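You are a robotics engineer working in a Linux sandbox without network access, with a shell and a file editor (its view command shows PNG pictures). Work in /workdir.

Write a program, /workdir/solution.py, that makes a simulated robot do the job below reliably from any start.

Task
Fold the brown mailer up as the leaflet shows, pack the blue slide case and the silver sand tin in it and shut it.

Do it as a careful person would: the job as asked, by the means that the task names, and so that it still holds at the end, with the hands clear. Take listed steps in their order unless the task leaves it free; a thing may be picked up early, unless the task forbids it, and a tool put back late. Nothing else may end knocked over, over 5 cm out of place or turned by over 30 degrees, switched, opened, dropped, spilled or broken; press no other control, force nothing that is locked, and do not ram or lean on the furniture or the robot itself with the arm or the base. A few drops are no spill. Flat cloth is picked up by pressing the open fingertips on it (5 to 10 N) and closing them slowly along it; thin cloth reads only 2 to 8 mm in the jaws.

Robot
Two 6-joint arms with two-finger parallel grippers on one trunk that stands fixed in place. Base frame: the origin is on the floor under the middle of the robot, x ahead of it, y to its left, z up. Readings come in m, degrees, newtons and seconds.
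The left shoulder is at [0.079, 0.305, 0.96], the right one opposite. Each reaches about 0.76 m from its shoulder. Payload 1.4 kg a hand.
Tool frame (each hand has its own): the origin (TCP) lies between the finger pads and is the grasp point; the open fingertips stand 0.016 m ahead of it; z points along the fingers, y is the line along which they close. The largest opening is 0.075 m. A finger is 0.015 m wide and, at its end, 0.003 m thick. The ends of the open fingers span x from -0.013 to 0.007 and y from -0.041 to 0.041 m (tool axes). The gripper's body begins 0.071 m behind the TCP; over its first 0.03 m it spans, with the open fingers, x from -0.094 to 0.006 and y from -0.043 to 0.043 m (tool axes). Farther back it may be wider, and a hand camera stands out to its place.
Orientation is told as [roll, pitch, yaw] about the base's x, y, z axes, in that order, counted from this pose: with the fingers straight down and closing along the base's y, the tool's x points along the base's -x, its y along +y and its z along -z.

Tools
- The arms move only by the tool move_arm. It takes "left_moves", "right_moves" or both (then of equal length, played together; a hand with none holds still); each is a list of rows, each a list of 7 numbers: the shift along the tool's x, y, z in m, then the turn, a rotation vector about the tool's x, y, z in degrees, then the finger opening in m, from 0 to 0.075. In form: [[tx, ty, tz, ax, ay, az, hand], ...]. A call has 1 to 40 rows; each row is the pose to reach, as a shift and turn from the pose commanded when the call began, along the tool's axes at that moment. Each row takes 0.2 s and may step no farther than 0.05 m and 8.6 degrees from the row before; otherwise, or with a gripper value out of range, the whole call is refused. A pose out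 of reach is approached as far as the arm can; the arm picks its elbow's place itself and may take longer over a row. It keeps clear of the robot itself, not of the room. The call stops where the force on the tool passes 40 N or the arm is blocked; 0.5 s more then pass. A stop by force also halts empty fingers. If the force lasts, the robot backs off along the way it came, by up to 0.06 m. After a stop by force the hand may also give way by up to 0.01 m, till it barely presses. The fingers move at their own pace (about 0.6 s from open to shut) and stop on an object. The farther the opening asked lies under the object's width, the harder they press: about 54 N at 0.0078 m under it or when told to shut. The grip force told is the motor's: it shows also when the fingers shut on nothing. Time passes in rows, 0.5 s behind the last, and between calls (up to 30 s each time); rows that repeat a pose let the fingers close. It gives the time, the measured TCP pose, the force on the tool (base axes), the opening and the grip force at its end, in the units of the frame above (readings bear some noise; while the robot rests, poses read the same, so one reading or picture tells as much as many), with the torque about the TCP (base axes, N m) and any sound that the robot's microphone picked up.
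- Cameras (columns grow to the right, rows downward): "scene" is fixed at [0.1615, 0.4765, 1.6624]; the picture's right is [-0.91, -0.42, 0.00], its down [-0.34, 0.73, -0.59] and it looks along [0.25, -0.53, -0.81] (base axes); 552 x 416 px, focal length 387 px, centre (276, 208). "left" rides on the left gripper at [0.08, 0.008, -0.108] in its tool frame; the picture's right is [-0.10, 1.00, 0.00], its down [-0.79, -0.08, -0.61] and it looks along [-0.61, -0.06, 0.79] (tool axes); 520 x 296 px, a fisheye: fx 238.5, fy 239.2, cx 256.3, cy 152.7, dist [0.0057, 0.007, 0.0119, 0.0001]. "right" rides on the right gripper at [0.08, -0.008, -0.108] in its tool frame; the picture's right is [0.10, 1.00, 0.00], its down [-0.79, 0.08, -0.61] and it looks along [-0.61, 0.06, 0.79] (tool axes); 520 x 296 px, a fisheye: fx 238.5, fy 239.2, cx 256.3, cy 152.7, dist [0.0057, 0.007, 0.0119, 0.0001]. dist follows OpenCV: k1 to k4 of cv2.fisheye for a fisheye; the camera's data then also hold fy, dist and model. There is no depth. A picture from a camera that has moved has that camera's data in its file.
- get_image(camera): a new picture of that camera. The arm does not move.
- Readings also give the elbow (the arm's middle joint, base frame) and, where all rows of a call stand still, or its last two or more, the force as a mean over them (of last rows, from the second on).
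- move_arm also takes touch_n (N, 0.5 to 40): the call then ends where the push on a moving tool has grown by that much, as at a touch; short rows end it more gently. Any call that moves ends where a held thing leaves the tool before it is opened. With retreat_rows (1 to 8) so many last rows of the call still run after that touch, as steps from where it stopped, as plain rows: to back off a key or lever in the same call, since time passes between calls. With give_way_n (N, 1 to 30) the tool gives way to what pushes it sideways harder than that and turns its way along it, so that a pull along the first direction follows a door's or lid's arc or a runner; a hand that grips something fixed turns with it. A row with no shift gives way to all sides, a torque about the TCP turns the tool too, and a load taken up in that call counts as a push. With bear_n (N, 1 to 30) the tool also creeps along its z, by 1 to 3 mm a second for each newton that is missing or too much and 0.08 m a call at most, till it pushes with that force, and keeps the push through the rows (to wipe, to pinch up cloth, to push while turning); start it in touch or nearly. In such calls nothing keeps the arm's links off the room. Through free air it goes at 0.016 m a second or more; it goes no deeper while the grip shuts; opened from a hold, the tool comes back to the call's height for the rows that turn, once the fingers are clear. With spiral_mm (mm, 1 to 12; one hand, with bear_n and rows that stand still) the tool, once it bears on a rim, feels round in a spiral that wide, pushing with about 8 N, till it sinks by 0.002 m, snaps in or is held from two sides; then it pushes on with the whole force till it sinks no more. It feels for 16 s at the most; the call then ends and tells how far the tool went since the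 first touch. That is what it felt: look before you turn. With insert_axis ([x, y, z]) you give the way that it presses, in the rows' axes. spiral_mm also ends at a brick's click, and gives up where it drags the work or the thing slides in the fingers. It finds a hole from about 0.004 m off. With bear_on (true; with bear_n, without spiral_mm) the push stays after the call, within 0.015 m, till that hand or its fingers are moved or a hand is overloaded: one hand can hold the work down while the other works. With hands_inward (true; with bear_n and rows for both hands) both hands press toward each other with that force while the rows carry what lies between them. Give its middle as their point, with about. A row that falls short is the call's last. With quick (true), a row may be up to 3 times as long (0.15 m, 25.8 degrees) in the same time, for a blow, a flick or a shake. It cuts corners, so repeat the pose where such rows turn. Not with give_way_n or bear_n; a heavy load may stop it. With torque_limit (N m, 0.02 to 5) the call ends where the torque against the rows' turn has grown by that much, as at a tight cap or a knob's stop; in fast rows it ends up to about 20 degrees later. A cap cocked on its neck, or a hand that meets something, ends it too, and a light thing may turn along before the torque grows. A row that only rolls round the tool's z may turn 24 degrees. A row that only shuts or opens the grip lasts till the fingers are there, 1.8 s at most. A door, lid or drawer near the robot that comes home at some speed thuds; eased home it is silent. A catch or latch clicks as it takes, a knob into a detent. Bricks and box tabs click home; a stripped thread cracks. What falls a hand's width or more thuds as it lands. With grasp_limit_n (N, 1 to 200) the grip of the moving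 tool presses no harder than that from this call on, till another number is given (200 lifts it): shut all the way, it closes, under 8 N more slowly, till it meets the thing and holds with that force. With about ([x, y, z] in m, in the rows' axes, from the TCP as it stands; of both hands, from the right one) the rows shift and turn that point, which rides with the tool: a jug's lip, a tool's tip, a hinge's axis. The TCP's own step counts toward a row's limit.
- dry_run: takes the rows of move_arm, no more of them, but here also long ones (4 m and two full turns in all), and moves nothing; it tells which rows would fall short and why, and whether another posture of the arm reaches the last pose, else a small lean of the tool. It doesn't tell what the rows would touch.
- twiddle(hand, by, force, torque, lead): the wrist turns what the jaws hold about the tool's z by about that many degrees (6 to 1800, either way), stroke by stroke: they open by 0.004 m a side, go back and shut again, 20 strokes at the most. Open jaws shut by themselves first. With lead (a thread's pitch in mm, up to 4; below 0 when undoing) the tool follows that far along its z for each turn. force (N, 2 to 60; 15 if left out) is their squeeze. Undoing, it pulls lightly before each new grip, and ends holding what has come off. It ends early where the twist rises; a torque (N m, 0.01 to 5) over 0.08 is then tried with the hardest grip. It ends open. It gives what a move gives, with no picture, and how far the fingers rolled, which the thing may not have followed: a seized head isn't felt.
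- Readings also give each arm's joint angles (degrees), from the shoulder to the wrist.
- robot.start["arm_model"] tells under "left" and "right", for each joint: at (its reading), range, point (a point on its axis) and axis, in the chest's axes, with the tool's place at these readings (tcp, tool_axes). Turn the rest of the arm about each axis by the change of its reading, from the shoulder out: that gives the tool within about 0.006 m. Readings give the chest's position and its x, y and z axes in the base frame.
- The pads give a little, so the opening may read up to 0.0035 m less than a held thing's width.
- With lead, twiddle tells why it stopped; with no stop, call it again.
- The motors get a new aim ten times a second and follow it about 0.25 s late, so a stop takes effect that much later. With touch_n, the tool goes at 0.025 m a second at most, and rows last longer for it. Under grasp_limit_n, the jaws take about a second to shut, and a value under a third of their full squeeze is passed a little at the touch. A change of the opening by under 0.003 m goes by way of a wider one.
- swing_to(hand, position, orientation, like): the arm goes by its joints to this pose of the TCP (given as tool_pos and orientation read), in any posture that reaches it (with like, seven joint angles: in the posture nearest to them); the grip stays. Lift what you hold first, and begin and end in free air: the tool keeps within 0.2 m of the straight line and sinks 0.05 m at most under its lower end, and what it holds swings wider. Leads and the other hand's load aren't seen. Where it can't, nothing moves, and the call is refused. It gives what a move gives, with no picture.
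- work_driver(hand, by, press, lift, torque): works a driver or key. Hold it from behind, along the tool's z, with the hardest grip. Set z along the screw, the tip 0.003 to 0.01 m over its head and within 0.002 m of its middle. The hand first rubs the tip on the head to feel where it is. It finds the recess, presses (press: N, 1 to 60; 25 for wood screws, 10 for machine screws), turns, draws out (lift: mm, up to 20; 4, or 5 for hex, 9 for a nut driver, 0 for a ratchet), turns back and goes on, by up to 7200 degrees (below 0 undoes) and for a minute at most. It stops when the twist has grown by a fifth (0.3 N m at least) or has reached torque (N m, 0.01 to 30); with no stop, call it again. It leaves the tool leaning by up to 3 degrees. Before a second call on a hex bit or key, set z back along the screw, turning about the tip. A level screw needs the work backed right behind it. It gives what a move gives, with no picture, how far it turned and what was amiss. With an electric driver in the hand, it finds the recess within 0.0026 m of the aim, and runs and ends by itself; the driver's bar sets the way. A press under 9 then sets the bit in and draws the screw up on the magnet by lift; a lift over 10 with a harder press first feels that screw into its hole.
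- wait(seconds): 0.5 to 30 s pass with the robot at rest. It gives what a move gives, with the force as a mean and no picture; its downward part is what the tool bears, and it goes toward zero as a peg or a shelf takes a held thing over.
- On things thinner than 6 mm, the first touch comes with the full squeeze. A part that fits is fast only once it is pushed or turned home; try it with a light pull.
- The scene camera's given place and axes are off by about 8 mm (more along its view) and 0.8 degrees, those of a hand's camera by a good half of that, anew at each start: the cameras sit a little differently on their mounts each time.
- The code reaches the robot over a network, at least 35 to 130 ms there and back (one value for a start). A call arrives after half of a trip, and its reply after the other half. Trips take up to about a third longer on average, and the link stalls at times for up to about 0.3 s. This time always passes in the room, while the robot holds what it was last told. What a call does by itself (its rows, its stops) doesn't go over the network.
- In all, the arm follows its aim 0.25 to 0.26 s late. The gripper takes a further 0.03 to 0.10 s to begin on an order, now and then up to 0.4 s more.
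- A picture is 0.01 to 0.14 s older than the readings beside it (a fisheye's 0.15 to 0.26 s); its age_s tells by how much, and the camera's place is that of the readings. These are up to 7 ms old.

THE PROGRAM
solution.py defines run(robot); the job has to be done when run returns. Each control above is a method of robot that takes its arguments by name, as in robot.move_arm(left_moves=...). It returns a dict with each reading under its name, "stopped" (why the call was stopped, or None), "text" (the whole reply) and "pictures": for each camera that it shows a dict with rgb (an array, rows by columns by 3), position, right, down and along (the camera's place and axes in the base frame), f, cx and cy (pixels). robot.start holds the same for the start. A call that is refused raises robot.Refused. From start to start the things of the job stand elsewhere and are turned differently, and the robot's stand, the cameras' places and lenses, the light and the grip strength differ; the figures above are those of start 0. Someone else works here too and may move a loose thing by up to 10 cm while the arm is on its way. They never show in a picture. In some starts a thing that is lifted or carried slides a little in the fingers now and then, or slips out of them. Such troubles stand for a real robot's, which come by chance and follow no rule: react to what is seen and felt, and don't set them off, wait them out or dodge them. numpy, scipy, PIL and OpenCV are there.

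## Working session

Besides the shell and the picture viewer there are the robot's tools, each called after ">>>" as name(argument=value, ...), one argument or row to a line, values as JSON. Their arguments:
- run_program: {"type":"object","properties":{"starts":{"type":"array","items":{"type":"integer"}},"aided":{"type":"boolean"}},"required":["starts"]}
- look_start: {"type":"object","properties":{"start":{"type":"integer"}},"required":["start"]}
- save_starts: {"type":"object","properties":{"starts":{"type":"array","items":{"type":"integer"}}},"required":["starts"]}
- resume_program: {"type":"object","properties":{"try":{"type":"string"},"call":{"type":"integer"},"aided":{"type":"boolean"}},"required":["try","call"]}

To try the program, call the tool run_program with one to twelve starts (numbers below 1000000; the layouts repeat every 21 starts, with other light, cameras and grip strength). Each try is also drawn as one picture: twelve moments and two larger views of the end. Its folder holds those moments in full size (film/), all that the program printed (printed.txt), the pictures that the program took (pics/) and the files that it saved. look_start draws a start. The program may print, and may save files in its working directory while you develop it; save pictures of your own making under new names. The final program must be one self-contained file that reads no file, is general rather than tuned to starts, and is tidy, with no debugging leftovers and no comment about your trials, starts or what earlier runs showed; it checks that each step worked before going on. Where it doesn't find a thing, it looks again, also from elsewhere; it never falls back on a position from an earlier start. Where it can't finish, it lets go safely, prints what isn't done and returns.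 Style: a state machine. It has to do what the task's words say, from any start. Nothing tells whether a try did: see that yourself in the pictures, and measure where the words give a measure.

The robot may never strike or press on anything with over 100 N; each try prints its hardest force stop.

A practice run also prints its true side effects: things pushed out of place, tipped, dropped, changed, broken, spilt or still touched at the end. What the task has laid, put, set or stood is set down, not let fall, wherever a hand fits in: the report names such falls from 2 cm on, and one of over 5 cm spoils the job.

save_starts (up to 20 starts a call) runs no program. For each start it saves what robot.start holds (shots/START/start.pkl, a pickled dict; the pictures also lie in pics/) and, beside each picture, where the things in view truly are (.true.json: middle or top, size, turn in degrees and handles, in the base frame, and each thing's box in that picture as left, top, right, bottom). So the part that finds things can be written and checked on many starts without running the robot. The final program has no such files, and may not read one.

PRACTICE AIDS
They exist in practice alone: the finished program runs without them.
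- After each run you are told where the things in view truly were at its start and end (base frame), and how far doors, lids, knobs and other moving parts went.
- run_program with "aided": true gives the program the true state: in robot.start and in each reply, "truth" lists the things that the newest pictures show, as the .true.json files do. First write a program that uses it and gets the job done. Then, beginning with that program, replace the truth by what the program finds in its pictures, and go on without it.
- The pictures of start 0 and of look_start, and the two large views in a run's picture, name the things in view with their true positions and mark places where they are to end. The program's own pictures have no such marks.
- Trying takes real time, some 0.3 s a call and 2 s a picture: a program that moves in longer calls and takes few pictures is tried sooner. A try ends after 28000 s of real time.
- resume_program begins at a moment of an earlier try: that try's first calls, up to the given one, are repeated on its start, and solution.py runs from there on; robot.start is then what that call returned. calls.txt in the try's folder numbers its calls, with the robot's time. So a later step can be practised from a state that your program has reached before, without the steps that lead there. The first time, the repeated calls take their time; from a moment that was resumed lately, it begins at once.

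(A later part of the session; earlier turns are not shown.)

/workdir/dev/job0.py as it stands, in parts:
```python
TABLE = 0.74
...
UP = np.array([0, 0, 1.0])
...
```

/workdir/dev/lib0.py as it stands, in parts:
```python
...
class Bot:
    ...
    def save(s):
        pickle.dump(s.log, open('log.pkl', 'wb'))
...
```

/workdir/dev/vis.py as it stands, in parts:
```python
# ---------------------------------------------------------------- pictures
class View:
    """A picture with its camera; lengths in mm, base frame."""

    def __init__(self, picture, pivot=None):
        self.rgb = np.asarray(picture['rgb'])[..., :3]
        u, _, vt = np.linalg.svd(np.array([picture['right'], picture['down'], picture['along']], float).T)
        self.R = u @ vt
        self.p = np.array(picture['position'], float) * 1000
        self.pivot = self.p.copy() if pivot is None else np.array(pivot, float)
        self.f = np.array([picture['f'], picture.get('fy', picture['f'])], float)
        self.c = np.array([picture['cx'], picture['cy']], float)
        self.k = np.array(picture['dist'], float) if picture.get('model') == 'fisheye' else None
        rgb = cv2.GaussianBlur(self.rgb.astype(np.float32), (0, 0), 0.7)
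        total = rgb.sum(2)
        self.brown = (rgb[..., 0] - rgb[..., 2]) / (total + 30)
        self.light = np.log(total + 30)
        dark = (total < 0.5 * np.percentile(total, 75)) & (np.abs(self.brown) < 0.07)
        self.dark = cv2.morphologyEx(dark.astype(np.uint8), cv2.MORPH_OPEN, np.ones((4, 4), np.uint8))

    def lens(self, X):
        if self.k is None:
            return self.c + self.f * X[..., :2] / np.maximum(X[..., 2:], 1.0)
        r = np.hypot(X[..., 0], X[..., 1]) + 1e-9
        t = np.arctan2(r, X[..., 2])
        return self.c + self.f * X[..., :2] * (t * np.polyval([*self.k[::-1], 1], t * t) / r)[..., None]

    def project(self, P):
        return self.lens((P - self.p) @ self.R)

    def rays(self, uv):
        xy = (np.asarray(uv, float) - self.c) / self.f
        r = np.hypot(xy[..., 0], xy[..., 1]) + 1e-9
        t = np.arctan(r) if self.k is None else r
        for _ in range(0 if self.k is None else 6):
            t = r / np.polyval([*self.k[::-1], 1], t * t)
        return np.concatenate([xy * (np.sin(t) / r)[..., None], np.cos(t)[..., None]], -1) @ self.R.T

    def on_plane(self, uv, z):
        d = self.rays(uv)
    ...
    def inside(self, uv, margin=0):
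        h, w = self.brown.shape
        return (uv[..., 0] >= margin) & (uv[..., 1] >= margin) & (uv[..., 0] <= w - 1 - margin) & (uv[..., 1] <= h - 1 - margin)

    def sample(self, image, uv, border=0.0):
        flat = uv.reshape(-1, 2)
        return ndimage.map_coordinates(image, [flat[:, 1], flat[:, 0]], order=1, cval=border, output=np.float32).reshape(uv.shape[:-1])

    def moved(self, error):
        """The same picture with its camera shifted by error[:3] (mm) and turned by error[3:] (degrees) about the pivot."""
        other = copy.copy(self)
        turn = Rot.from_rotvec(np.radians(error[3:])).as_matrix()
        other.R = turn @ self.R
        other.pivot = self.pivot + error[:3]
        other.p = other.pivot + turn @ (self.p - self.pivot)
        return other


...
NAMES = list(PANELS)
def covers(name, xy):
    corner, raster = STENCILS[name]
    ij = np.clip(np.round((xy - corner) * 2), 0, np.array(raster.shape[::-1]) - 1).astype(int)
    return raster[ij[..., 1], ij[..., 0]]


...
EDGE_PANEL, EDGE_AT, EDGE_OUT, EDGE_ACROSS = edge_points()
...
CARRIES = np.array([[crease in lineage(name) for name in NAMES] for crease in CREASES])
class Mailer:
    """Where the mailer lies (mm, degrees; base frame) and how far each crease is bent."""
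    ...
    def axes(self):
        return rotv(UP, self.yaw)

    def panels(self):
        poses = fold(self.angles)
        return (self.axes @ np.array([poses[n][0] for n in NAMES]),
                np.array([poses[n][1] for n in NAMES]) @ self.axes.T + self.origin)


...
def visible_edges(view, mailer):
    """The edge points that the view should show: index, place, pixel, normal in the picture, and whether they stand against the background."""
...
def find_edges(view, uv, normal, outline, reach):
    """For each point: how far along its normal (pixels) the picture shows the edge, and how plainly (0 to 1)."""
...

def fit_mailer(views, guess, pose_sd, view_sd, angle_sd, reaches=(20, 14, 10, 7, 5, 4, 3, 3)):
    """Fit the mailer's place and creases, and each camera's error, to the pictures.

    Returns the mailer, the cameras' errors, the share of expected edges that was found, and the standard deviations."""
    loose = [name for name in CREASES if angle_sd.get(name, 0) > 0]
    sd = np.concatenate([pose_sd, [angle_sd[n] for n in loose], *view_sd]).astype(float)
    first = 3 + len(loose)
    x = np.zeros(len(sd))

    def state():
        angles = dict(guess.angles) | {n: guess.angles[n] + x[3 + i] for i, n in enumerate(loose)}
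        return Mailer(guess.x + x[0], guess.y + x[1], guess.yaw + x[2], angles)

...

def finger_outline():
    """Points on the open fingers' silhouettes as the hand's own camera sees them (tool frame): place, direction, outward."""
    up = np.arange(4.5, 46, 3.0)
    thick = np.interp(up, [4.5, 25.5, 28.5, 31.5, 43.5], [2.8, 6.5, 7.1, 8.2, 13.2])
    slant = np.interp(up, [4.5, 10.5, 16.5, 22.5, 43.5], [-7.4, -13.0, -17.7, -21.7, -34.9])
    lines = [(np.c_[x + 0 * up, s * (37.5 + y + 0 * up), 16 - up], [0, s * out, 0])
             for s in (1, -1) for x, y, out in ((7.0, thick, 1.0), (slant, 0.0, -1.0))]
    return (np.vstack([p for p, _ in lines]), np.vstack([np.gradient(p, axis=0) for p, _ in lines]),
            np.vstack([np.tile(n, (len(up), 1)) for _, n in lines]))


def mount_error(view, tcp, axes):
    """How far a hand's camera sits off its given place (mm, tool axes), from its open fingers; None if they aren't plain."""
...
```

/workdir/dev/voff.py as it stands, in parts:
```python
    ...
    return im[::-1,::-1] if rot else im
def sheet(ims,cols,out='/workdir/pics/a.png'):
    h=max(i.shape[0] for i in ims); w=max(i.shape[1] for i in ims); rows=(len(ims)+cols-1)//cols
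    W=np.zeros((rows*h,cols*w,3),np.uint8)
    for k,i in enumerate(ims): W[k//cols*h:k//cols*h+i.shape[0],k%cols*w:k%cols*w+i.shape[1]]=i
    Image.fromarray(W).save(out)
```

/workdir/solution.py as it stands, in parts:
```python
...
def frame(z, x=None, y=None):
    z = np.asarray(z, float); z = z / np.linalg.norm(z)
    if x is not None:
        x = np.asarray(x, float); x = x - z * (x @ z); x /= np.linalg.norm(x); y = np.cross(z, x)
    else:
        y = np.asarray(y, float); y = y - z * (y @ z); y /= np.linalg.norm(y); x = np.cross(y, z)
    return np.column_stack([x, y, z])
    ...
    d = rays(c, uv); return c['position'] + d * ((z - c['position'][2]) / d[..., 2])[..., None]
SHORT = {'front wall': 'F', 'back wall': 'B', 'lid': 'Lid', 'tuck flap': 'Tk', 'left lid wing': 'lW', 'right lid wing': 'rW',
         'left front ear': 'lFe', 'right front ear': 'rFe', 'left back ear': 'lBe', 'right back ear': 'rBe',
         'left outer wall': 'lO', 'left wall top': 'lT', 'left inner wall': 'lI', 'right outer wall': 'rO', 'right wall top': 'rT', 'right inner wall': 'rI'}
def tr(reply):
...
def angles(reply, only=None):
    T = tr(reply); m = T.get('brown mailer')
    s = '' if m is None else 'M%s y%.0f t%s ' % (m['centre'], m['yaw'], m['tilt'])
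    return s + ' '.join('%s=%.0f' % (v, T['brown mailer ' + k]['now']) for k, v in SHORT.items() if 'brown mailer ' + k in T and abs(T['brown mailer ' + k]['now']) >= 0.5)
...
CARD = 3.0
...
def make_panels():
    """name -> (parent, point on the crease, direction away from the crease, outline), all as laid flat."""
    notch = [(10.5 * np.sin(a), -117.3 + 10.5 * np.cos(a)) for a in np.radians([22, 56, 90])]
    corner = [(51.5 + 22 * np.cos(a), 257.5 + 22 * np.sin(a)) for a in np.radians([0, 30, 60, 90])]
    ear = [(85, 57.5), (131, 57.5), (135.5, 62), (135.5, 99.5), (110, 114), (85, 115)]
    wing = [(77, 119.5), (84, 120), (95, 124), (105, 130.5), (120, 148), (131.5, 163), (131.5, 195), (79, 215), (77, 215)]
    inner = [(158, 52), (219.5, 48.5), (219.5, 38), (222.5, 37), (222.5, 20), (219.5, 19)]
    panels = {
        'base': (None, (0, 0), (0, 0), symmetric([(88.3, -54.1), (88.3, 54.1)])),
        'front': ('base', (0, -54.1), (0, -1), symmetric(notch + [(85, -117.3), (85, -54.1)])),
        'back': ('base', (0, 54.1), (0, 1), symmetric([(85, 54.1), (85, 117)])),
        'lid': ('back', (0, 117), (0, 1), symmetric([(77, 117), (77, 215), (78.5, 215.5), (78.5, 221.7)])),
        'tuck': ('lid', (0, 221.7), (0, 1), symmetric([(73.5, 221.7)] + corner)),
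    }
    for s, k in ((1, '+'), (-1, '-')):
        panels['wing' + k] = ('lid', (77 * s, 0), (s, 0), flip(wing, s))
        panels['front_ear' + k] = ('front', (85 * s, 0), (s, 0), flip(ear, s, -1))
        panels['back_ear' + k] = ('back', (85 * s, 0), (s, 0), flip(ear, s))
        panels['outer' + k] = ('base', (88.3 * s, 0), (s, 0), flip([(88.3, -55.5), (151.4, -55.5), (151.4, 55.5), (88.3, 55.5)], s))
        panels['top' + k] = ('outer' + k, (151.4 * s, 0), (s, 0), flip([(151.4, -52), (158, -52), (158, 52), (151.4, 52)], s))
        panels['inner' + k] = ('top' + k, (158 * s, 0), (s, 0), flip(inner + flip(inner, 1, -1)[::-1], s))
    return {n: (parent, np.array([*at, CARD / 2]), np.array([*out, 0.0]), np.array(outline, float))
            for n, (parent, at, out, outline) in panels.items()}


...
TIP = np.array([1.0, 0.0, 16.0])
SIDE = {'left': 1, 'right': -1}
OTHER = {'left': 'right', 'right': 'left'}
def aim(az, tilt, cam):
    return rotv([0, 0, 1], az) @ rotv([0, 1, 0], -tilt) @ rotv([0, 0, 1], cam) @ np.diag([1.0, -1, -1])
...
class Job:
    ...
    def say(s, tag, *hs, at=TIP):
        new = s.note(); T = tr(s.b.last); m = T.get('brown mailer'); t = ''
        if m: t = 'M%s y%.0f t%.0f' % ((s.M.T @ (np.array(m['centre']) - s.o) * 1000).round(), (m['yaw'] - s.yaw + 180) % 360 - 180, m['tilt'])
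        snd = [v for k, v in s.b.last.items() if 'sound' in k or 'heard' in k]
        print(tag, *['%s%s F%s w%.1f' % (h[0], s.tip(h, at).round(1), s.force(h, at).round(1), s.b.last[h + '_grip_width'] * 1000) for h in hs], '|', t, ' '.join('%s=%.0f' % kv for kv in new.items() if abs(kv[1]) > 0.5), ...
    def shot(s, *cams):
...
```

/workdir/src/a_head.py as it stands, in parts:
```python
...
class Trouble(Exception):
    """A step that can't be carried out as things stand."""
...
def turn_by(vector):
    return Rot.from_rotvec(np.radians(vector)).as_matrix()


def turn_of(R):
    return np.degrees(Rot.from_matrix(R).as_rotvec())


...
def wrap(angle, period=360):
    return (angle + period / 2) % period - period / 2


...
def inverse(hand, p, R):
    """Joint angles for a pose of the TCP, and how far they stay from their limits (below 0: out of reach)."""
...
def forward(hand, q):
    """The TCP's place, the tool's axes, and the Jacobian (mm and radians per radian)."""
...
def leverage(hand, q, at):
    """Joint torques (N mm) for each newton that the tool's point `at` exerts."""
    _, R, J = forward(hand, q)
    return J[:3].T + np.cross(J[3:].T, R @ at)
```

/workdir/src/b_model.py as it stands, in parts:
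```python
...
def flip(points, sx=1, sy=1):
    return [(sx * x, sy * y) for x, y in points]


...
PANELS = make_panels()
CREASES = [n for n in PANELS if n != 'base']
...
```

```bash
cd /workdir/src; python3 - <<'EOF'
v=open('/workdir/dev/vis.py').read()
# View with white balance
old=v[v.index('class View:'):v.index('    def lens(')]
new='''class View:
    """A picture with its camera. `brown` is about 0 on the table and 0.14 on card; `dark` marks the robot's hands."""

    def __init__(self, picture, tone=None):
        self.rgb = np.asarray(picture['rgb'])[..., :3]
        u, _, vt = np.linalg.svd(np.array([picture['right'], picture['down'], picture['along']], float).T)
        self.R = u @ vt
        self.p = np.array(picture['position'], float) * 1000
        self.f = np.array([picture['f'], picture.get('fy', picture['f'])], float)
        self.c = np.array([picture['cx'], picture['cy']], float)
        self.k = np.array(picture['dist'], float) if picture.get('model') == 'fisheye' else None
        self.pivot, self.hand, self.joints = self.p, None, None
        rgb = cv2.GaussianBlur(self.rgb.astype(np.float32), (0, 0), 0.7)
        total = rgb.sum(2)
        self.light = np.log(total + 30)
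        self.brown = (rgb[..., 0] - rgb[..., 2]) / (total + 30)
        dim = total < 0.5 * np.percentile(total, 75)
        self.tone = self.table_tone(dim) if tone is None else tone
        self.brown -= self.tone
        dark = dim & (np.abs(self.brown) < 0.07)
        self.dark = cv2.morphologyEx(dark.astype(np.uint8), cv2.MORPH_OPEN, np.ones((4, 4), np.uint8))

    def table_tone(self, dim):
        uv = self.project(np.mgrid[360:620:8, -560:560:8, TABLE:TABLE + 1].reshape(3, -1).T)
        column, row = uv[self.inside(uv)].astype(int).T
        values = self.brown[row, column][~dim[row, column]]
        if len(values) < 100:
            raise Trouble('a camera does not see the table')
        return float(np.median(values[np.abs(values - np.percentile(values, 20)) < 0.04]))

'''
v=v.replace(old,new)
v=v.replace("turn = Rot.from_rotvec(np.radians(error[3:])).as_matrix()","turn = turn_by(error[3:])")
v=v[:v.index('def fit_mailer(')]+v[v.index('def finger_outline('):]
v+='''

MAP_STEP = 4.0
MAP = np.mgrid[-200:1000:MAP_STEP, -800:800:MAP_STEP, TABLE:TABLE + 1].transpose(1, 2, 3, 0)[:, :, 0]


def search_mailer(view, mailer, turns):
    """The place on the whole table where the mailer's silhouette, turned by one of `turns`, matches best, and the match (to 1)."""
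    uv = view.project(MAP)
    seen = view.sample(1.0 - view.dark, uv) * ((MAP - view.p) @ view.R[:, 2] > 50)
    card = (np.clip((view.sample(view.brown, uv) - 0.085) / 0.025, -1, 1) * seen).astype(np.float32)
    half, best = 80, (-1.0, mailer)
    card = cv2.copyMakeBorder(card, *[half] * 4, cv2.BORDER_CONSTANT, value=0)
    for turn in turns:
        trial = Mailer(mailer.x, mailer.y, mailer.yaw + turn, mailer.angles)
        shape = np.zeros((2 * half + 1, 2 * half + 1), np.uint8)
        for (_, _, _, outline), R, t in zip(PANELS.values(), *trial.panels()):
            sight = outline @ R[:, :2].T + t - view.p
            shadow = view.p + sight * (TABLE - view.p[2]) / np.minimum(sight[:, 2:], -20) - trial.origin
            cv2.fillPoly(shape, [np.round(shadow[:, 1::-1] / MAP_STEP + half).astype(np.int32)], 1)
        pattern = 2.0 * shape - cv2.dilate(shape, np.ones((13, 13), np.uint8))
        scores = cv2.matchTemplate(card, (pattern / np.abs(pattern).sum()).astype(np.float32), cv2.TM_CCORR)
        i, j = np.unravel_index(scores.argmax(), scores.shape)
        if scores[i, j] > best[0]:
            best = (float(scores[i, j]), Mailer(*MAP[i, j, :2], trial.yaw, mailer.angles))
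    return best[1], best[0]


'''
open('c_vis.py','w').write(v)
m=open('b_model.py').read()
open('b_model.py','w').write(m.rstrip()+'\n\n\n')
EOF
cat > d_belief.py <<'EOF'
# ---------------------------------------------------------------- what is known
PLACE = np.arange(3)
CREASE = {name: 3 + i for i, name in enumerate(CREASES)}
# An arm's error: joint offsets, shift and turn of its base, of its tool, and a rest that holds near one posture only.
ARM_SD = np.array([2.0] * 6 + [12.0] * 3 + [0.7] * 3 + [1.5] * 3 + [0.5] * 3 + [1.0] * 3 + [0.25] * 3)
ARM = {hand: 3 + len(CREASES) + len(ARM_SD) * i + np.arange(len(ARM_SD)) for i, hand in enumerate(HANDS)}
SCENE = ARM['right'][-1] + 1 + np.arange(6)
REACHES = (20, 14, 10, 7, 5, 4, 3, 3)


def cross_matrix(v):
    return np.cross(np.eye(3), v)


class Belief:
    """A Kalman filter over the mailer's place and creases and the errors of both arms and of the scene camera."""

    def __init__(self):
        sd = np.r_[[100.0, 100.0, 60.0], [0.3] * len(CREASES), ARM_SD, ARM_SD, [8.0] * 3, [0.8] * 3]
        self.mean, self.cov = np.zeros(len(sd)), np.diag(sd ** 2)
        self.posture = {hand: np.zeros(6) for hand in HANDS}

    def mailer(self, x=None):
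        x = self.mean if x is None else x
        return Mailer(*x[PLACE], {name: x[i] for name, i in CREASE.items()})

    def assume(self, index, value, sd):
        self.mean[index] = value
        self.cov[index, :] = self.cov[:, index] = 0
        self.cov[index, index] = np.square(sd)

    def loosen(self, index, sd):
        self.cov[index, index] += np.square(sd)

    def nearness(self, hand, q):
        return np.exp(-0.5 * np.sum(((q - self.posture[hand]) / 45) ** 2))

    def true_pose(self, hand, q, x=None):
        """Where the TCP truly is at these joint readings, and how that changes with the arm's errors."""
        e = (self.mean if x is None else x)[ARM[hand]]
        near, shoulder = self.nearness(hand, q), MIRROR[hand] @ SHOULDER
        p, R, J = forward(hand, q + e[:6])
        one, nil = np.eye(3), np.zeros((3, 3))
        change = np.block([[np.radians(J[:3]), one, np.radians(cross_matrix(shoulder - p)), R, nil, near * one, nil],
                           [J[3:], nil, one, nil, R, nil, near * one]])
        p, R = shoulder + turn_by(e[9:12]) @ (p - shoulder) + e[6:9], turn_by(e[9:12]) @ R
        return p + R @ e[12:15] + near * e[18:21], turn_by(near * e[21:24]) @ R @ turn_by(e[15:18]), change

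    def joints_for(self, hand, p, R):
        """The joint readings at which the TCP truly has this pose, and their margin."""
        offsets = self.mean[ARM[hand]][:6]
        goal_p, goal_R = p, R
        for _ in range(3):
            q, margin = inverse(hand, goal_p, goal_R)
            q = q - offsets
            got_p, got_R, _ = self.true_pose(hand, q)
            goal_p, goal_R = goal_p + p - got_p, R @ got_R.T @ goal_R
        return q, min(margin + 3, (q - RANGES[:, 0]).min(), (RANGES[:, 1] - q).min(), q[2] - ELBOW_KINK - 8)

    def corrected(self, view, x=None):
        """The view with its camera where it truly is, the errors that this depends on, and how."""
        x = self.mean if x is None else x
        if view.hand is None:
            return view.moved(x[SCENE]), SCENE, np.eye(6)
        read_p, read_R, _ = forward(view.hand, view.joints)
        p, R, change = self.true_pose(view.hand, view.joints, x)
        return view.moved(np.r_[p - read_p, turn_of(R @ read_R.T)]), ARM[view.hand], change

    def arrive(self, view):
        """Let the posture-bound part of an arm's error fade as far as the arm has moved since its last picture."""
        if view.hand is not None:
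            near, local = self.nearness(view.hand, view.joints), ARM[view.hand][18:]
            self.mean[local] *= near
            self.cov[local, :] *= near
            self.cov[:, local] *= near
            self.loosen(local, ARM_SD[18:] * np.sqrt(1.1 - near ** 2))
            self.posture[view.hand] = view.joints

    def slopes(self, view, x, P, panel, normal):
        """How far the pictures of points on panels move along the given normals for each unit of the state."""
        view, errors, change = self.corrected(view, x)
        mailer, uv = self.mailer(x), view.project(P)
        Rs, ts = mailer.panels()
        pull = np.stack([((view.project(P + 0.1 * e) - uv) * normal).sum(1) * 10 for e in np.eye(3)], 1)
        J = np.zeros((len(P), len(x)))
        J[:, PLACE] = np.c_[pull[:, :2], np.radians(np.cross(P - mailer.origin, pull)[:, 2])]
        for carried, (name, i) in zip(CARRIES, CREASE.items()):
            (_, at, out, _), n = PANELS[name], NAMES.index(name)
            J[:, i] = np.radians(np.cross(P - (Rs[n] @ at + ts[n]), pull) @ (Rs[n] @ np.cross(out, UP))) * carried[panel]
        J[:, errors] = -np.c_[pull, np.radians(np.cross(P - view.pivot, pull))] @ change
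        return J

    def fit(self, view, x, reaches=REACHES):
        """From state x on, fit the mailer's edges to the picture: (score, share of the edges found, state, information)."""
        prior = np.linalg.inv(self.cov)
        for reach in reaches:
            seen = self.corrected(view, x)[0]
            index, P, uv, normal, outline = visible_edges(seen, self.mailer(x))
            if len(index) < 8:
                return -np.inf, 0.0, x, prior
            offset, plain, hidden = find_edges(seen, uv, normal, outline, reach)
            J = self.slopes(view, x, P, EDGE_PANEL[index], normal)
            worth = np.where(outline, 1.0, 0.1 if reach > 10 else 0.4)
            move = np.zeros(len(x))
            for spread in np.geomspace(reach, max(1.0, reach / 5), 5):
                w = plain * worth / (1 + ((offset - J @ move) / spread) ** 2) ** 2 / (4 * spread ** 2)
                information = (J.T * w) @ J + prior
                move = np.linalg.solve(information, J.T @ (w * offset) - prior @ (x - self.mean))
            x = x + move
        found, expected = (plain * worth * (np.abs(offset - J @ move) < 1.5)).sum(), (worth * ~hidden).sum()
        surprise = (x - self.mean) @ prior @ (x - self.mean)
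        return found - 0.4 * (expected - found) - 0.5 * surprise, found / max(expected, 20), x, information

    def drawn_to(self, view, mailer):
        """The likeliest state in which the view shows the mailer at the given place."""
        corners = np.array(flip([(80, 50), (80, -50)]) + flip([(80, 50), (80, -50)], -1)) @ np.eye(2, 3)
        x, prior = self.mean.copy(), np.linalg.inv(self.cov)
        wanted = self.corrected(view)[0].project(corners @ mailer.axes.T + mailer.origin)
        normals = np.tile(np.eye(2), (4, 1))
        for _ in range(4):
            P = corners @ self.mailer(x).axes.T + self.mailer(x).origin
            miss = (wanted - self.corrected(view, x)[0].project(P)).ravel()
            J = self.slopes(view, x, np.repeat(P, 2, 0), np.zeros(8, int), normals)
            x += np.linalg.solve(J.T @ J / 4 + prior, J.T @ miss / 4 - prior @ (x - self.mean))
        return x

    def observe(self, view, start=None):
        """Learn from a picture, trying other angles for the creases that are little known. Returns the share of edges found."""
        self.arrive(view)
        best = self.fit(view, self.mean if start is None else start)
        for i in CREASE.values():
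            sd = np.sqrt(self.cov[i, i])
            if sd > 4:
                for step in (-2, -1, 1, 2):
                    x = best[2].copy()
                    x[i] = self.mean[i] + step * sd
                    best = max(best, self.fit(view, x, REACHES[2:]), key=lambda fit: fit[0])
        _, share, x, information = best
        if share > 0.45:
            self.mean, self.cov = x, np.linalg.inv(information)
        return share


EOF
cat > /workdir/dev/o.py <<'EOF'
import glob, json, pickle, time, os, sys
for _f in sorted(glob.glob('/workdir/src/[a-y]_*.py')): exec(compile(open(_f).read(),_f,'exec'))
from PIL import Image
np.set_printoptions(precision=1,suppress=True,linewidth=170)
def loadpic(f):
    f=f.replace('.png',''); c=json.load(open(f+'.json')); c['rgb']=np.array(Image.open(f+'.png').convert('RGB')); return c
def draw(view,mailer,sc=1.3):
    im=cv2.resize(view.rgb,None,fx=sc,fy=sc,interpolation=cv2.INTER_CUBIC)
    idx,P,uv,n,o=visible_edges(view,mailer)
    if len(idx):
        off,pl,hid=find_edges(view,uv,n,o,3)
        for p,oo,f,l,h in zip(uv,o,off,pl,hid):
            col=(120,120,255) if h else ((0,255,0) if oo else (0,255,255)) if (l>0.3 and abs(f)<1.5) else (255,0,0)
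            cv2.circle(im,tuple(np.round((p+0.5)*sc-0.5).astype(int)),1,col,-1)
    return im
def sheet(ims,cols,out='/workdir/pics/a.png'):
    h=max(i.shape[0] for i in ims); w=max(i.shape[1] for i in ims); rows=(len(ims)+cols-1)//cols
    W=np.zeros((rows*h,cols*w,3),np.uint8)
    for k,i in enumerate(ims): W[k//cols*h:k//cols*h+i.shape[0],k%cols*w:k%cols*w+i.shape[1]]=i
    Image.fromarray(W).save(out)
def things(k,cam='scene'):
    return {t['name']:t for t in json.load(open(f'/workdir/shots/{k}/pics/000_{cam}.true.json'))['things']}
EOF
cat > /tmp/t.py <<'EOF'
exec(open('/workdir/dev/o.py').read())
for k in range(20):
    v=View(loadpic(f'/workdir/shots/{k}/pics/000_scene')); t0=time.time()
    m,sc=search_mailer(v,Mailer(400,0,0),np.arange(0,360,4)); t1=time.time()
    B=Belief(); B.mean[PLACE]=m.x,m.y,m.yaw; q=B.observe(v)
    T=things(k).get('brown mailer')
    print(k,round(v.tone,3),round(sc,2),round(q,2),B.mean[:3],None if T is None else np.r_[B.mean[:2]-np.array(T['centre'][:2])*1000,wrap(B.mean[2]-T['yaw'])],round(t1-t0,2),round(time.time()-t1,2))
EOF
python3 /tmp/t.py
```

```text
0 0.023 0.94 0.95 [ 425.8 -204.7  228.1] [-6.2 -6.7 -0.9] 0.32 0.11
1 0.011 0.74 0.88 [364.6  35.5 136. ] [-0.4  4.5 -0. ] 0.26 0.07
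2 0.022 0.57 0.72 [394.2 -30.3 240.2] [2.2 4.7 0.2] 0.36 0.09
3 -0.016 0.6 0.68 [308.3 -90.4 214.7] [-1.7 19.6 -0.3] 0.29 0.52
4 -0.0 0.92 0.92 [447.8 -35.9 305.1] [4.8 0.1 1.1] 0.27 0.06
5 0.009 0.91 0.88 [ 423.3 -177.3  338.7] [10.3  1.7  0.7] 0.4 0.21
6 -0.025 0.94 0.94 [455.   57.1 171.2] [-6.   4.1 -0.8] 0.32 0.08
7 0.026 0.85 0.84 [554.7  64.1 104.5] [ 9.7 20.1  0.5] 0.3 0.26
8 0.044 0.89 0.96 [470.2  55.1 277. ] [11.2 -1.9  0. ] 0.25 0.13
9 0.035 0.83 0.84 [437.  -43.9  66.6] [-7.   0.1  0.6] 0.28 0.15
10 0.018 0.8 0.87 [ 353.4 -148.1  285.8] [-0.6  5.9  0.8] 0.27 0.19
11 0.05 0.9 0.86 [434.1 -30.1  38.6] [  5.1 -10.1   0.6] 0.31 0.07
12 0.006 0.86 0.94 [384.3  76.9 146.6] [ 5.3 -4.1 -0.4] 0.27 0.14
13 0.014 0.93 0.94 [ 382.2 -111.2  282.8] [6.2 1.8 0.8] 0.25 0.1
14 0.018 0.85 0.83 [425.4  -0.8 276. ] [8.4 3.2 0. ] 0.24 0.07
15 0.068 0.92 0.95 [480.5 -47.4 248.2] [ 4.5 -5.4 -1.8] 0.25 0.07
16 0.013 0.81 0.9 [481.9  58.1  18.6] [ 6.9  0.1 -0.4] 0.25 0.06
17 0.017 0.9 0.97 [ 337.4 -119.5  271.9] [11.4 -5.5  0.9] 0.24 0.07
18 0.006 0.87 0.81 [ 355.4 -125.   233.5] [-9.6  2.   0.5] 0.3 0.13
19 0.026 0.84 0.83 [321.9  40.2 301.9] [ 9.9 -6.8 -0.1] 0.25 0.1
```

```bash
cd /workdir/src; cat > e_rig.py <<'EOF'
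# ---------------------------------------------------------------- moving and looking
def hull(opening):
    """Boxes (lower and upper corner, tool axes) that enclose a hand."""
    boxes = [[(-94, -43, -101), (6, 43, -71)], [(-80, -36, -200), (-8, 36, -101)], [(0, -22, -130), (96, 22, -96)]]
    for back, thick, low, high in ((-13, 4, 6, 16), (-23, 7, -10, 6), (-35, 13, -27, -10), (-55, 18, -50, -27), (-77, 23, -71, -50)):
        boxes += [[(back, opening / 2, low), (7, opening / 2 + thick, high)], [(back, -opening / 2 - thick, low), (7, -opening / 2, high)]]
    return np.array(boxes, float)


def hull_points(opening, count=2):
    grid = np.mgrid[0:1:count * 1j, 0:1:count * 1j, 0:1:count * 1j].reshape(3, -1).T
    return np.vstack([low + grid * (high - low) for low, high in hull(opening)])


def panel_points(name):
    outline = PANELS[name][3]
    grid = np.mgrid[outline[:, 0].min():outline[:, 0].max():14, outline[:, 1].min():outline[:, 1].max():14].reshape(2, -1).T
    rim = [np.linspace(a, b, int(np.linalg.norm(b - a) / 14) + 1, endpoint=False) for a, b in zip(outline, np.roll(outline, -1, 0))]
    return np.vstack([grid[covers(name, grid)], *rim]) @ np.eye(2, 3) + UP * CARD / 2


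PANEL_POINTS = [panel_points(name) for name in NAMES]
RAISES = np.array([[0, 0, 0, 0, 0, 0], [0, -8, 0, 8, 0, 0], [0, -18, 2, 14, 0, 0], [0, -25, 22, 0, 0, 0], [0, -35, 5, 10, 0, 0]], float)


class Rig:
    """The robot's arms and cameras, worked in the mailer's frame through what is known of their errors."""

    def __init__(self, robot):
        self.robot, self.reading, self.belief = robot, robot.start, Belief()
        self.command = {hand: (*self.read_pose(hand), min(self.opening(hand), OPEN)) for hand in HANDS}
        self.tones, self.mounts, self.others = {}, {hand: [] for hand in HANDS}, {}
        self.mailer = self.belief.mailer()

    def read_pose(self, hand):
        turn = Rot.from_euler('xyz', self.reading[hand + '_orientation'], degrees=True).as_matrix()
        return np.array(self.reading[hand + '_tool_pos']) * 1000, turn @ np.diag([-1.0, 1.0, -1.0])

    def opening(self, hand):
        return self.reading[hand + '_grip_width'] * 1000

    def joints(self, hand):
        return inverse(hand, *self.read_pose(hand))[0]

    def pose(self, hand, at=TIP):
        """Where a point of the tool is, and the tool's axes, in the mailer's frame."""
        p, R, _ = self.belief.true_pose(hand, self.joints(hand))
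        return (p + R @ at - self.mailer.origin) @ self.mailer.axes, self.mailer.axes.T @ R

    def force(self, hand, at=TIP):
        """The force that a point of the tool exerts (mailer's frame), from how far the soft joints lag."""
        q, trust = self.joints(hand), np.array([1, 1, 1, 8, 8, 8.0])
        torque = STIFFNESS * np.radians(inverse(hand, *self.command[hand][:2])[0] - q)
        return np.linalg.lstsq(leverage(hand, q, at) * trust[:, None], torque * trust, rcond=None)[0] @ self.mailer.axes

    def posture(self, hand, place, R, at=TIP):
        axes = self.mailer.axes
        return self.belief.joints_for(hand, self.mailer.origin + axes @ (place - R @ at), axes @ R)

    def way(self, hand, place, R, force=(0, 0, 0), grip=None, at=TIP):
        """The command that puts a point of the tool at a place of the mailer's frame, exerting a force there."""
        q, margin = self.posture(hand, place, R, at)
        if margin < 0:
            raise Trouble(f'the {hand} arm does not reach {np.round(place)}')
        return *forward(hand, q + np.degrees(leverage(hand, q, at) @ self.mailer.axes @ force / STIFFNESS))[:2], grip

    def rows(self, hand, ways, step, turn):
        rows, (p0, R0, grip) = [], self.command[hand]
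        for p, R, opening in ways:
            swing, grip = turn_of(R0.T @ R), grip if opening is None else opening
            count = int(max(np.linalg.norm(p - p0) / step, np.linalg.norm(swing) / turn)) + 1
            rows += [(p0 + (p - p0) * i / count, R0 @ turn_by(swing * i / count), grip) for i in range(1, count + 1)]
            p0, R0 = p, R
        return rows

    def move(self, ways, step=45.0, turn=8.0, hold=0, **options):
        """Play each hand's list of commands; raises Trouble where the robot stops."""
        rows = {hand: self.rows(hand, ways[hand], step, turn) for hand in ways}
        count = max(map(len, rows.values())) + hold
        rows = {hand: mine + mine[-1:] * (count - len(mine)) for hand, mine in rows.items()}
        for first in range(0, count, 40):
            moves = {}
            for hand, mine in rows.items():
                p0, R0, _ = self.command[hand]
                moves[hand + '_moves'] = [np.r_[(p - p0) @ R0 / 1000, turn_of(R0.T @ R), grip / 1000].tolist()
                                          for p, R, grip in mine[first:first + 40]]
                self.command[hand] = mine[first:first + 40][-1]
            self.reading = self.robot.move_arm(**moves, **options)
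            why = self.reading['stopped'] or next((key for key in self.reading if 'out of reach' in key), None)
            if why:
                for hand in rows:
                    self.command[hand] = (*self.read_pose(hand), self.command[hand][2])
                raise Trouble(f'the robot stopped: {why}')

    def go(self, hand, *ways, **options):
        self.move({hand: ways}, **options)

    def grip(self, hand, opening, **options):
        self.go(hand, (*self.command[hand][:2], opening), **options)

    def wait(self, seconds):
        self.reading = self.robot.wait(seconds=seconds)

    def obstacles(self, hand):
        other = OTHER[hand]
        p, R, _ = self.belief.true_pose(other, self.joints(other))
        card = [points @ Rn.T + t for points, Rn, t in zip(PANEL_POINTS, *self.mailer.panels())]
        return np.vstack([*card, hull_points(self.opening(other), 3) @ R.T + p, *self.others.values()])

    def clearance(self, hand, q, opening, obstacles):
        p, R, _ = self.belief.true_pose(hand, q)
        boxes, corners, near = hull(opening), hull_points(opening) @ R.T + p, (obstacles - p) @ R
        near = near[np.abs(near - [0, 0, -90]).max(1) < 160][:, None]
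        gaps = np.linalg.norm(np.maximum(np.maximum(boxes[:, 0] - near, near - boxes[:, 1]), 0), axis=2)
        trunk = np.maximum(corners[:, 0] - 120, corners[:, 2] - 895).min()
        return min(gaps.min(initial=60), corners[:, 2].min() - TABLE, trunk)

    def route(self, hand, goal, opening, room=25.0):
        """Postures from the present one to the goal: straight in the joints where that is clear, else over the top."""
        start, obstacles = inverse(hand, *self.command[hand][:2])[0], self.obstacles(hand)
        ends = [self.clearance(hand, q, opening, obstacles) for q in (start, goal)]
        best = (-np.inf, None)
        for i, j in sorted(np.ndindex(len(RAISES), len(RAISES)), key=sum):
            stops = np.clip([start, start + RAISES[i], goal + RAISES[j], goal], *RANGES.T)
            path = np.vstack([np.linspace(a, b, int(np.abs(b - a).max() / 5) + 2)[1:] for a, b in zip(stops, stops[1:]) if (a != b).any()] or [goal])
            places = np.array([forward(hand, q)[0] for q in (start, *path)])
            gone = np.cumsum(np.linalg.norm(np.diff(places, axis=0), axis=1))
            needed = np.minimum(room, np.minimum(ends[0] + 0.15 * gone, ends[1] + 0.15 * (gone[-1] - gone)))
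            spare = np.inf
            for q, need in zip(path, needed):
                spare = min(spare, self.clearance(hand, q, opening, obstacles) - need)
                if spare < best[0]:
                    break
            best = max(best, (spare, path), key=lambda option: option[0])
            if spare > -3:
                break
        if best[0] < 5 - room:
            raise Trouble(f'the {hand} hand finds no free way')
        return best[1]

    def fly(self, hand, way):
        """Go through free air to a command."""
        grip = self.command[hand][2] if way[2] is None else way[2]
        path = self.route(hand, inverse(hand, *way[:2])[0], grip)
        self.go(hand, *[(*forward(hand, q)[:2], grip) for q in path], hold=1)

    def rest(self, hand):
        self.fly(hand, (np.array([300.0, 420.0 * SIDE[hand], 930.0]), aim(0, 0, 180), None))

    def picture(self, camera):
        view = View(self.robot.get_image(camera=camera)['pictures'][camera], self.tones.get(camera))
        self.tones[camera] = view.tone
        if camera in HANDS:
            view.pivot, axes = self.read_pose(camera)
            view.hand, view.joints = camera, self.joints(camera)
            if self.opening(camera) > OPEN - 1 and len(self.mounts[camera]) < 5:
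                self.mounts[camera] += [e for e in [mount_error(view, view.pivot, axes)] if e is not None]
            view.p = view.p + axes @ np.median(self.mounts[camera] or [np.zeros(3)], axis=0)
        return view

    def look(self, camera, search=False):
        """Take a picture and learn from it; with `search`, or where the mailer isn't as expected, seek it all over the table."""
        view = self.picture(camera)
        share = 0.0 if search else self.belief.observe(view)
        if share <= 0.45:
            trial = copy.deepcopy(self.belief)
            found, match = search_mailer(trial.corrected(view)[0], trial.mailer(), np.arange(-40, 41, 4))
            if np.linalg.norm(found.origin - trial.mailer().origin) > 45 or not search:
                trial.loosen(PLACE, [30, 30, 15])
            share = trial.observe(view, trial.drawn_to(view, found))
            if share > 0.6:
                self.belief = trial
        self.mailer = self.belief.mailer()
        return share

    def unsure(self, place=0.0, turn=0.0, **creases):
        """Note that the mailer may have slid and turned by so much, and give creases a new (angle, doubt)."""
        self.belief.loosen(PLACE, [place, place, turn])
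        for name, (angle, doubt) in creases.items():
            self.belief.assume(CREASE[name], angle, doubt)
        self.mailer = self.belief.mailer()


EOF
cat > f_job.py <<'EOF'
# ---------------------------------------------------------------- the job
SIGHT = np.array([-0.55, 0.0, 0.835])
CAMERA = np.array([80.0, 0.0, -108.0])
# Azimuth toward the other side, tilt, roll and distance of the views from which an arm's errors are learnt.
SURVEY = ((45, 0, 180, 330), (80, 0, 90, 270), (80, 50, 90, 290), (60, 65, 0, 270), (40, 40, 0, 290), (5, 45, -90, 290))


class Job(Rig):
    def heading(self, azimuth, tilt, roll):
        """Tool axes in the mailer's frame for an azimuth of the robot's."""
        return aim(azimuth - self.mailer.yaw, tilt, roll)

    def survey(self):
        for hand in HANDS:
            self.grip(hand, OPEN)
        for hand in sorted(HANDS, key=lambda hand: -abs(self.read_pose(hand)[0][1])):
            self.rest(hand)
        view = self.picture('scene')
        found, match = search_mailer(view, Mailer(400, 0, 0), np.arange(0, 360, 4))
        self.belief.mean[PLACE] = found.x, found.y, found.yaw
        if self.belief.observe(view) < 0.5:
            raise Trouble('the mailer is not in sight')
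        self.mailer = self.belief.mailer()
        for hand in HANDS:
            seen = 0
            for azimuth, tilt, roll, distance in SURVEY:
                R = self.heading(-SIDE[hand] * azimuth, tilt, -SIDE[hand] * roll)
                eye = np.array([0, 30, 0]) - R @ SIGHT * distance
                q, margin = self.posture(hand, eye, R, CAMERA)
                if margin > 4 and self.clearance(hand, q, OPEN, self.obstacles(hand)) > 45:
                    self.fly(hand, self.way(hand, eye, R, at=CAMERA))
                    seen += self.look(hand, search=seen < 2) > 0.6
            self.rest(hand)
            if seen < 2:
                raise Trouble(f'the {hand} camera does not find the mailer')

EOF
cat > /workdir/dev/harness.py <<'EOF'

# ======================= dev harness
import pickle, base64, zlib, traceback
np.set_printoptions(precision=1, suppress=True, linewidth=170)
TN = {'front wall': 'front', 'back wall': 'back', 'lid': 'lid', 'tuck flap': 'tuck'}
for _k, _s in (('left', '-'), ('right', '+')):
    TN.update({_k + ' lid wing': 'wing' + _s, _k + ' front ear': 'front_ear' + _s, _k + ' back ear': 'back_ear' + _s, _k + ' outer wall': 'outer' + _s, _k + ' wall top': 'top' + _s, _k + ' inner wall': 'inner' + _s})
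class Spy:
    def __init__(s, robot, n=0):
        s._r, s.n, s.start, s.Refused, s.ang, s.fresh, s.box, s.T = robot, n, robot.start, robot.Refused, {}, {}, None, {}
        s.note(robot.start)
    def note(s, r):
        T = {t['name']: t for t in r.get('truth', [])}
        if not T: return
        s.T.update(T)
        s.fresh = {v: T['brown mailer ' + k]['now'] for k, v in TN.items() if 'brown mailer ' + k in T}; s.ang.update(s.fresh)
        if 'brown mailer' in T: m = T['brown mailer']; s.box = np.array([m['centre'][0] * 1000, m['centre'][1] * 1000, m['yaw'], m['tilt'], m['centre'][2] * 1000 - 741])
    def __getattr__(s, name):
        def call(**kw):
            r = getattr(s._r, name)(**kw); s.n += 1; s.note(r)
            snd = [v for k, v in r.items() if 'sound' in k or 'heard' in k]
            if snd: print('   SOUND', s.n, snd)
            return r
        return call
def short(n): return n.replace('front_ear', 'fe').replace('back_ear', 'be').replace('outer', 'o').replace('inner', 'i').replace('wing', 'w')
class Dev(Job):
    gauge = np.zeros(3); quiet = False
    def boxerr(s):
        b = s.robot.box
        if b is None: return ''
        d = s.belief.mean[:3] - b[:3] - s.gauge; d[2] = wrap(d[2]); d[:2] = d[:2] @ s.mailer.axes[:2, :2]
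        return 'box err %.0f %.0f %.1f' % tuple(d) + (' TILT %d z%.0f' % (b[3], b[4]) if b[3] else '')
    def say(s, tag, *hs, at=TIP):
        if s.quiet: return
        print('%d %s' % (s.robot.n, tag), *['%s%s F%s w%.1f' % (h[0].upper(), s.pose(h, at)[0], s.force(h, at), s.opening(h)) for h in hs], '|', s.boxerr(), ' '.join('%s=%.0f' % (short(k), v) for k, v in s.robot.fresh.items() if abs(v) > 1.5))
    def picture(s, camera):
        v = Job.picture(s, camera); s.shots.append(dict(n=s.robot.n, cam=camera, prior=copy.deepcopy(s.belief.__dict__), ang=dict(s.robot.ang), fresh=dict(s.robot.fresh), box=s.robot.box, view={k: getattr(v, k) for k in ('p', 'pivot', 'hand', 'joints', 'tone')})); return v
    def look(s, camera, *a, **k):
        q = Job.look(s, camera, *a, **k); s.shots[-1]['post'] = copy.deepcopy(s.belief.__dict__)
        if not s.quiet: print('%d look %s %.2f' % (s.robot.n, camera, q), s.boxerr(), ' '.join('%s=%.0f(%+.0f~%.0f)' % (short(k), v, s.mailer.angles[k] - v, s.belief.cov[CREASE[k], CREASE[k]] ** 0.5) for k, v in s.robot.fresh.items() if abs(v) > 1.5 or abs(s.mailer.angles[k]) > 2))
        return q
    def save(s, name):
        d = {k: v for k, v in s.__dict__.items() if k not in ('robot', 'shots', 'belief', 'mailer', 'reading')}
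        d['reading'] = {k: v for k, v in s.reading.items() if k not in ('pictures', 'truth')}
        pickle.dump((d, s.belief.__dict__, s.robot.n, s.robot.ang), open('ck_%s.pkl' % name, 'wb')); print('CHECKPOINT', name, 'call', s.robot.n, 't=%.0f' % s.reading['time'])
def dev_run(robot, steps):
    spy = Spy(robot); j = Dev(spy); j.shots = []
    if CHECKPOINT:
        d, b, spy.n, ang = pickle.loads(zlib.decompress(base64.b64decode(CHECKPOINT))); j.__dict__.update(d); j.belief.__dict__.update(b); j.mailer = j.belief.mailer(); spy.ang = ang | spy.ang
    try:
        for st in steps:
            name = st if isinstance(st, str) else st.__name__
            j.quiet = name.startswith('-'); name = name.lstrip('-')
            if isinstance(st, str):
                f, *args = name.split(':'); getattr(j, f)(*[eval(a) for a in args]); name = name.replace(':', '').replace("'", '')
            else: st(j)
            if name == 'survey' and spy.box is not None:
                j.gauge = j.belief.mean[:3] - spy.box[:3]; j.gauge[2] = wrap(j.gauge[2]); print('gauge', j.gauge, 'box', j.belief.mean[:3])
            j.save(name)
    except Exception:
        print('call', spy.n, traceback.format_exc()[-700:])
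    pickle.dump(j.shots, open('shots.pkl', 'wb'))
EOF
cat > /workdir/mk <<'EOF'
#!/usr/bin/env python3
"""mk 'step step ...' [checkpoint-file] [extra.py]"""
import sys, glob, base64, zlib, pickle
src = ''.join(open(f).read() for f in sorted(glob.glob('/workdir/src/[a-y]_*.py')))
src += open('/workdir/dev/harness.py').read()
ck = ''
for a in sys.argv[2:]:
    if a.endswith('.py'): src += open(a).read()
    else:
        run, name = a.split('/'); f = glob.glob('/workdir/runs/%s*/ck_%s.pkl' % (run, name))[0]
        ck = base64.b64encode(zlib.compress(open(f, 'rb').read())).decode(); print(f, 'call', pickle.load(open(f, 'rb'))[2])
steps = ', '.join(s[1:] if s[0] == '@' else repr(s) for s in sys.argv[1].split())
open('/workdir/solution.py', 'w').write(src + '\nCHECKPOINT = %r\ndef run(robot):\n    dev_run(robot, [%s])\n' % (ck, steps))
compile(open('/workdir/solution.py').read(), 's', 'exec')
EOF
cd /workdir; ./mk survey
```

```text
(no output)
```

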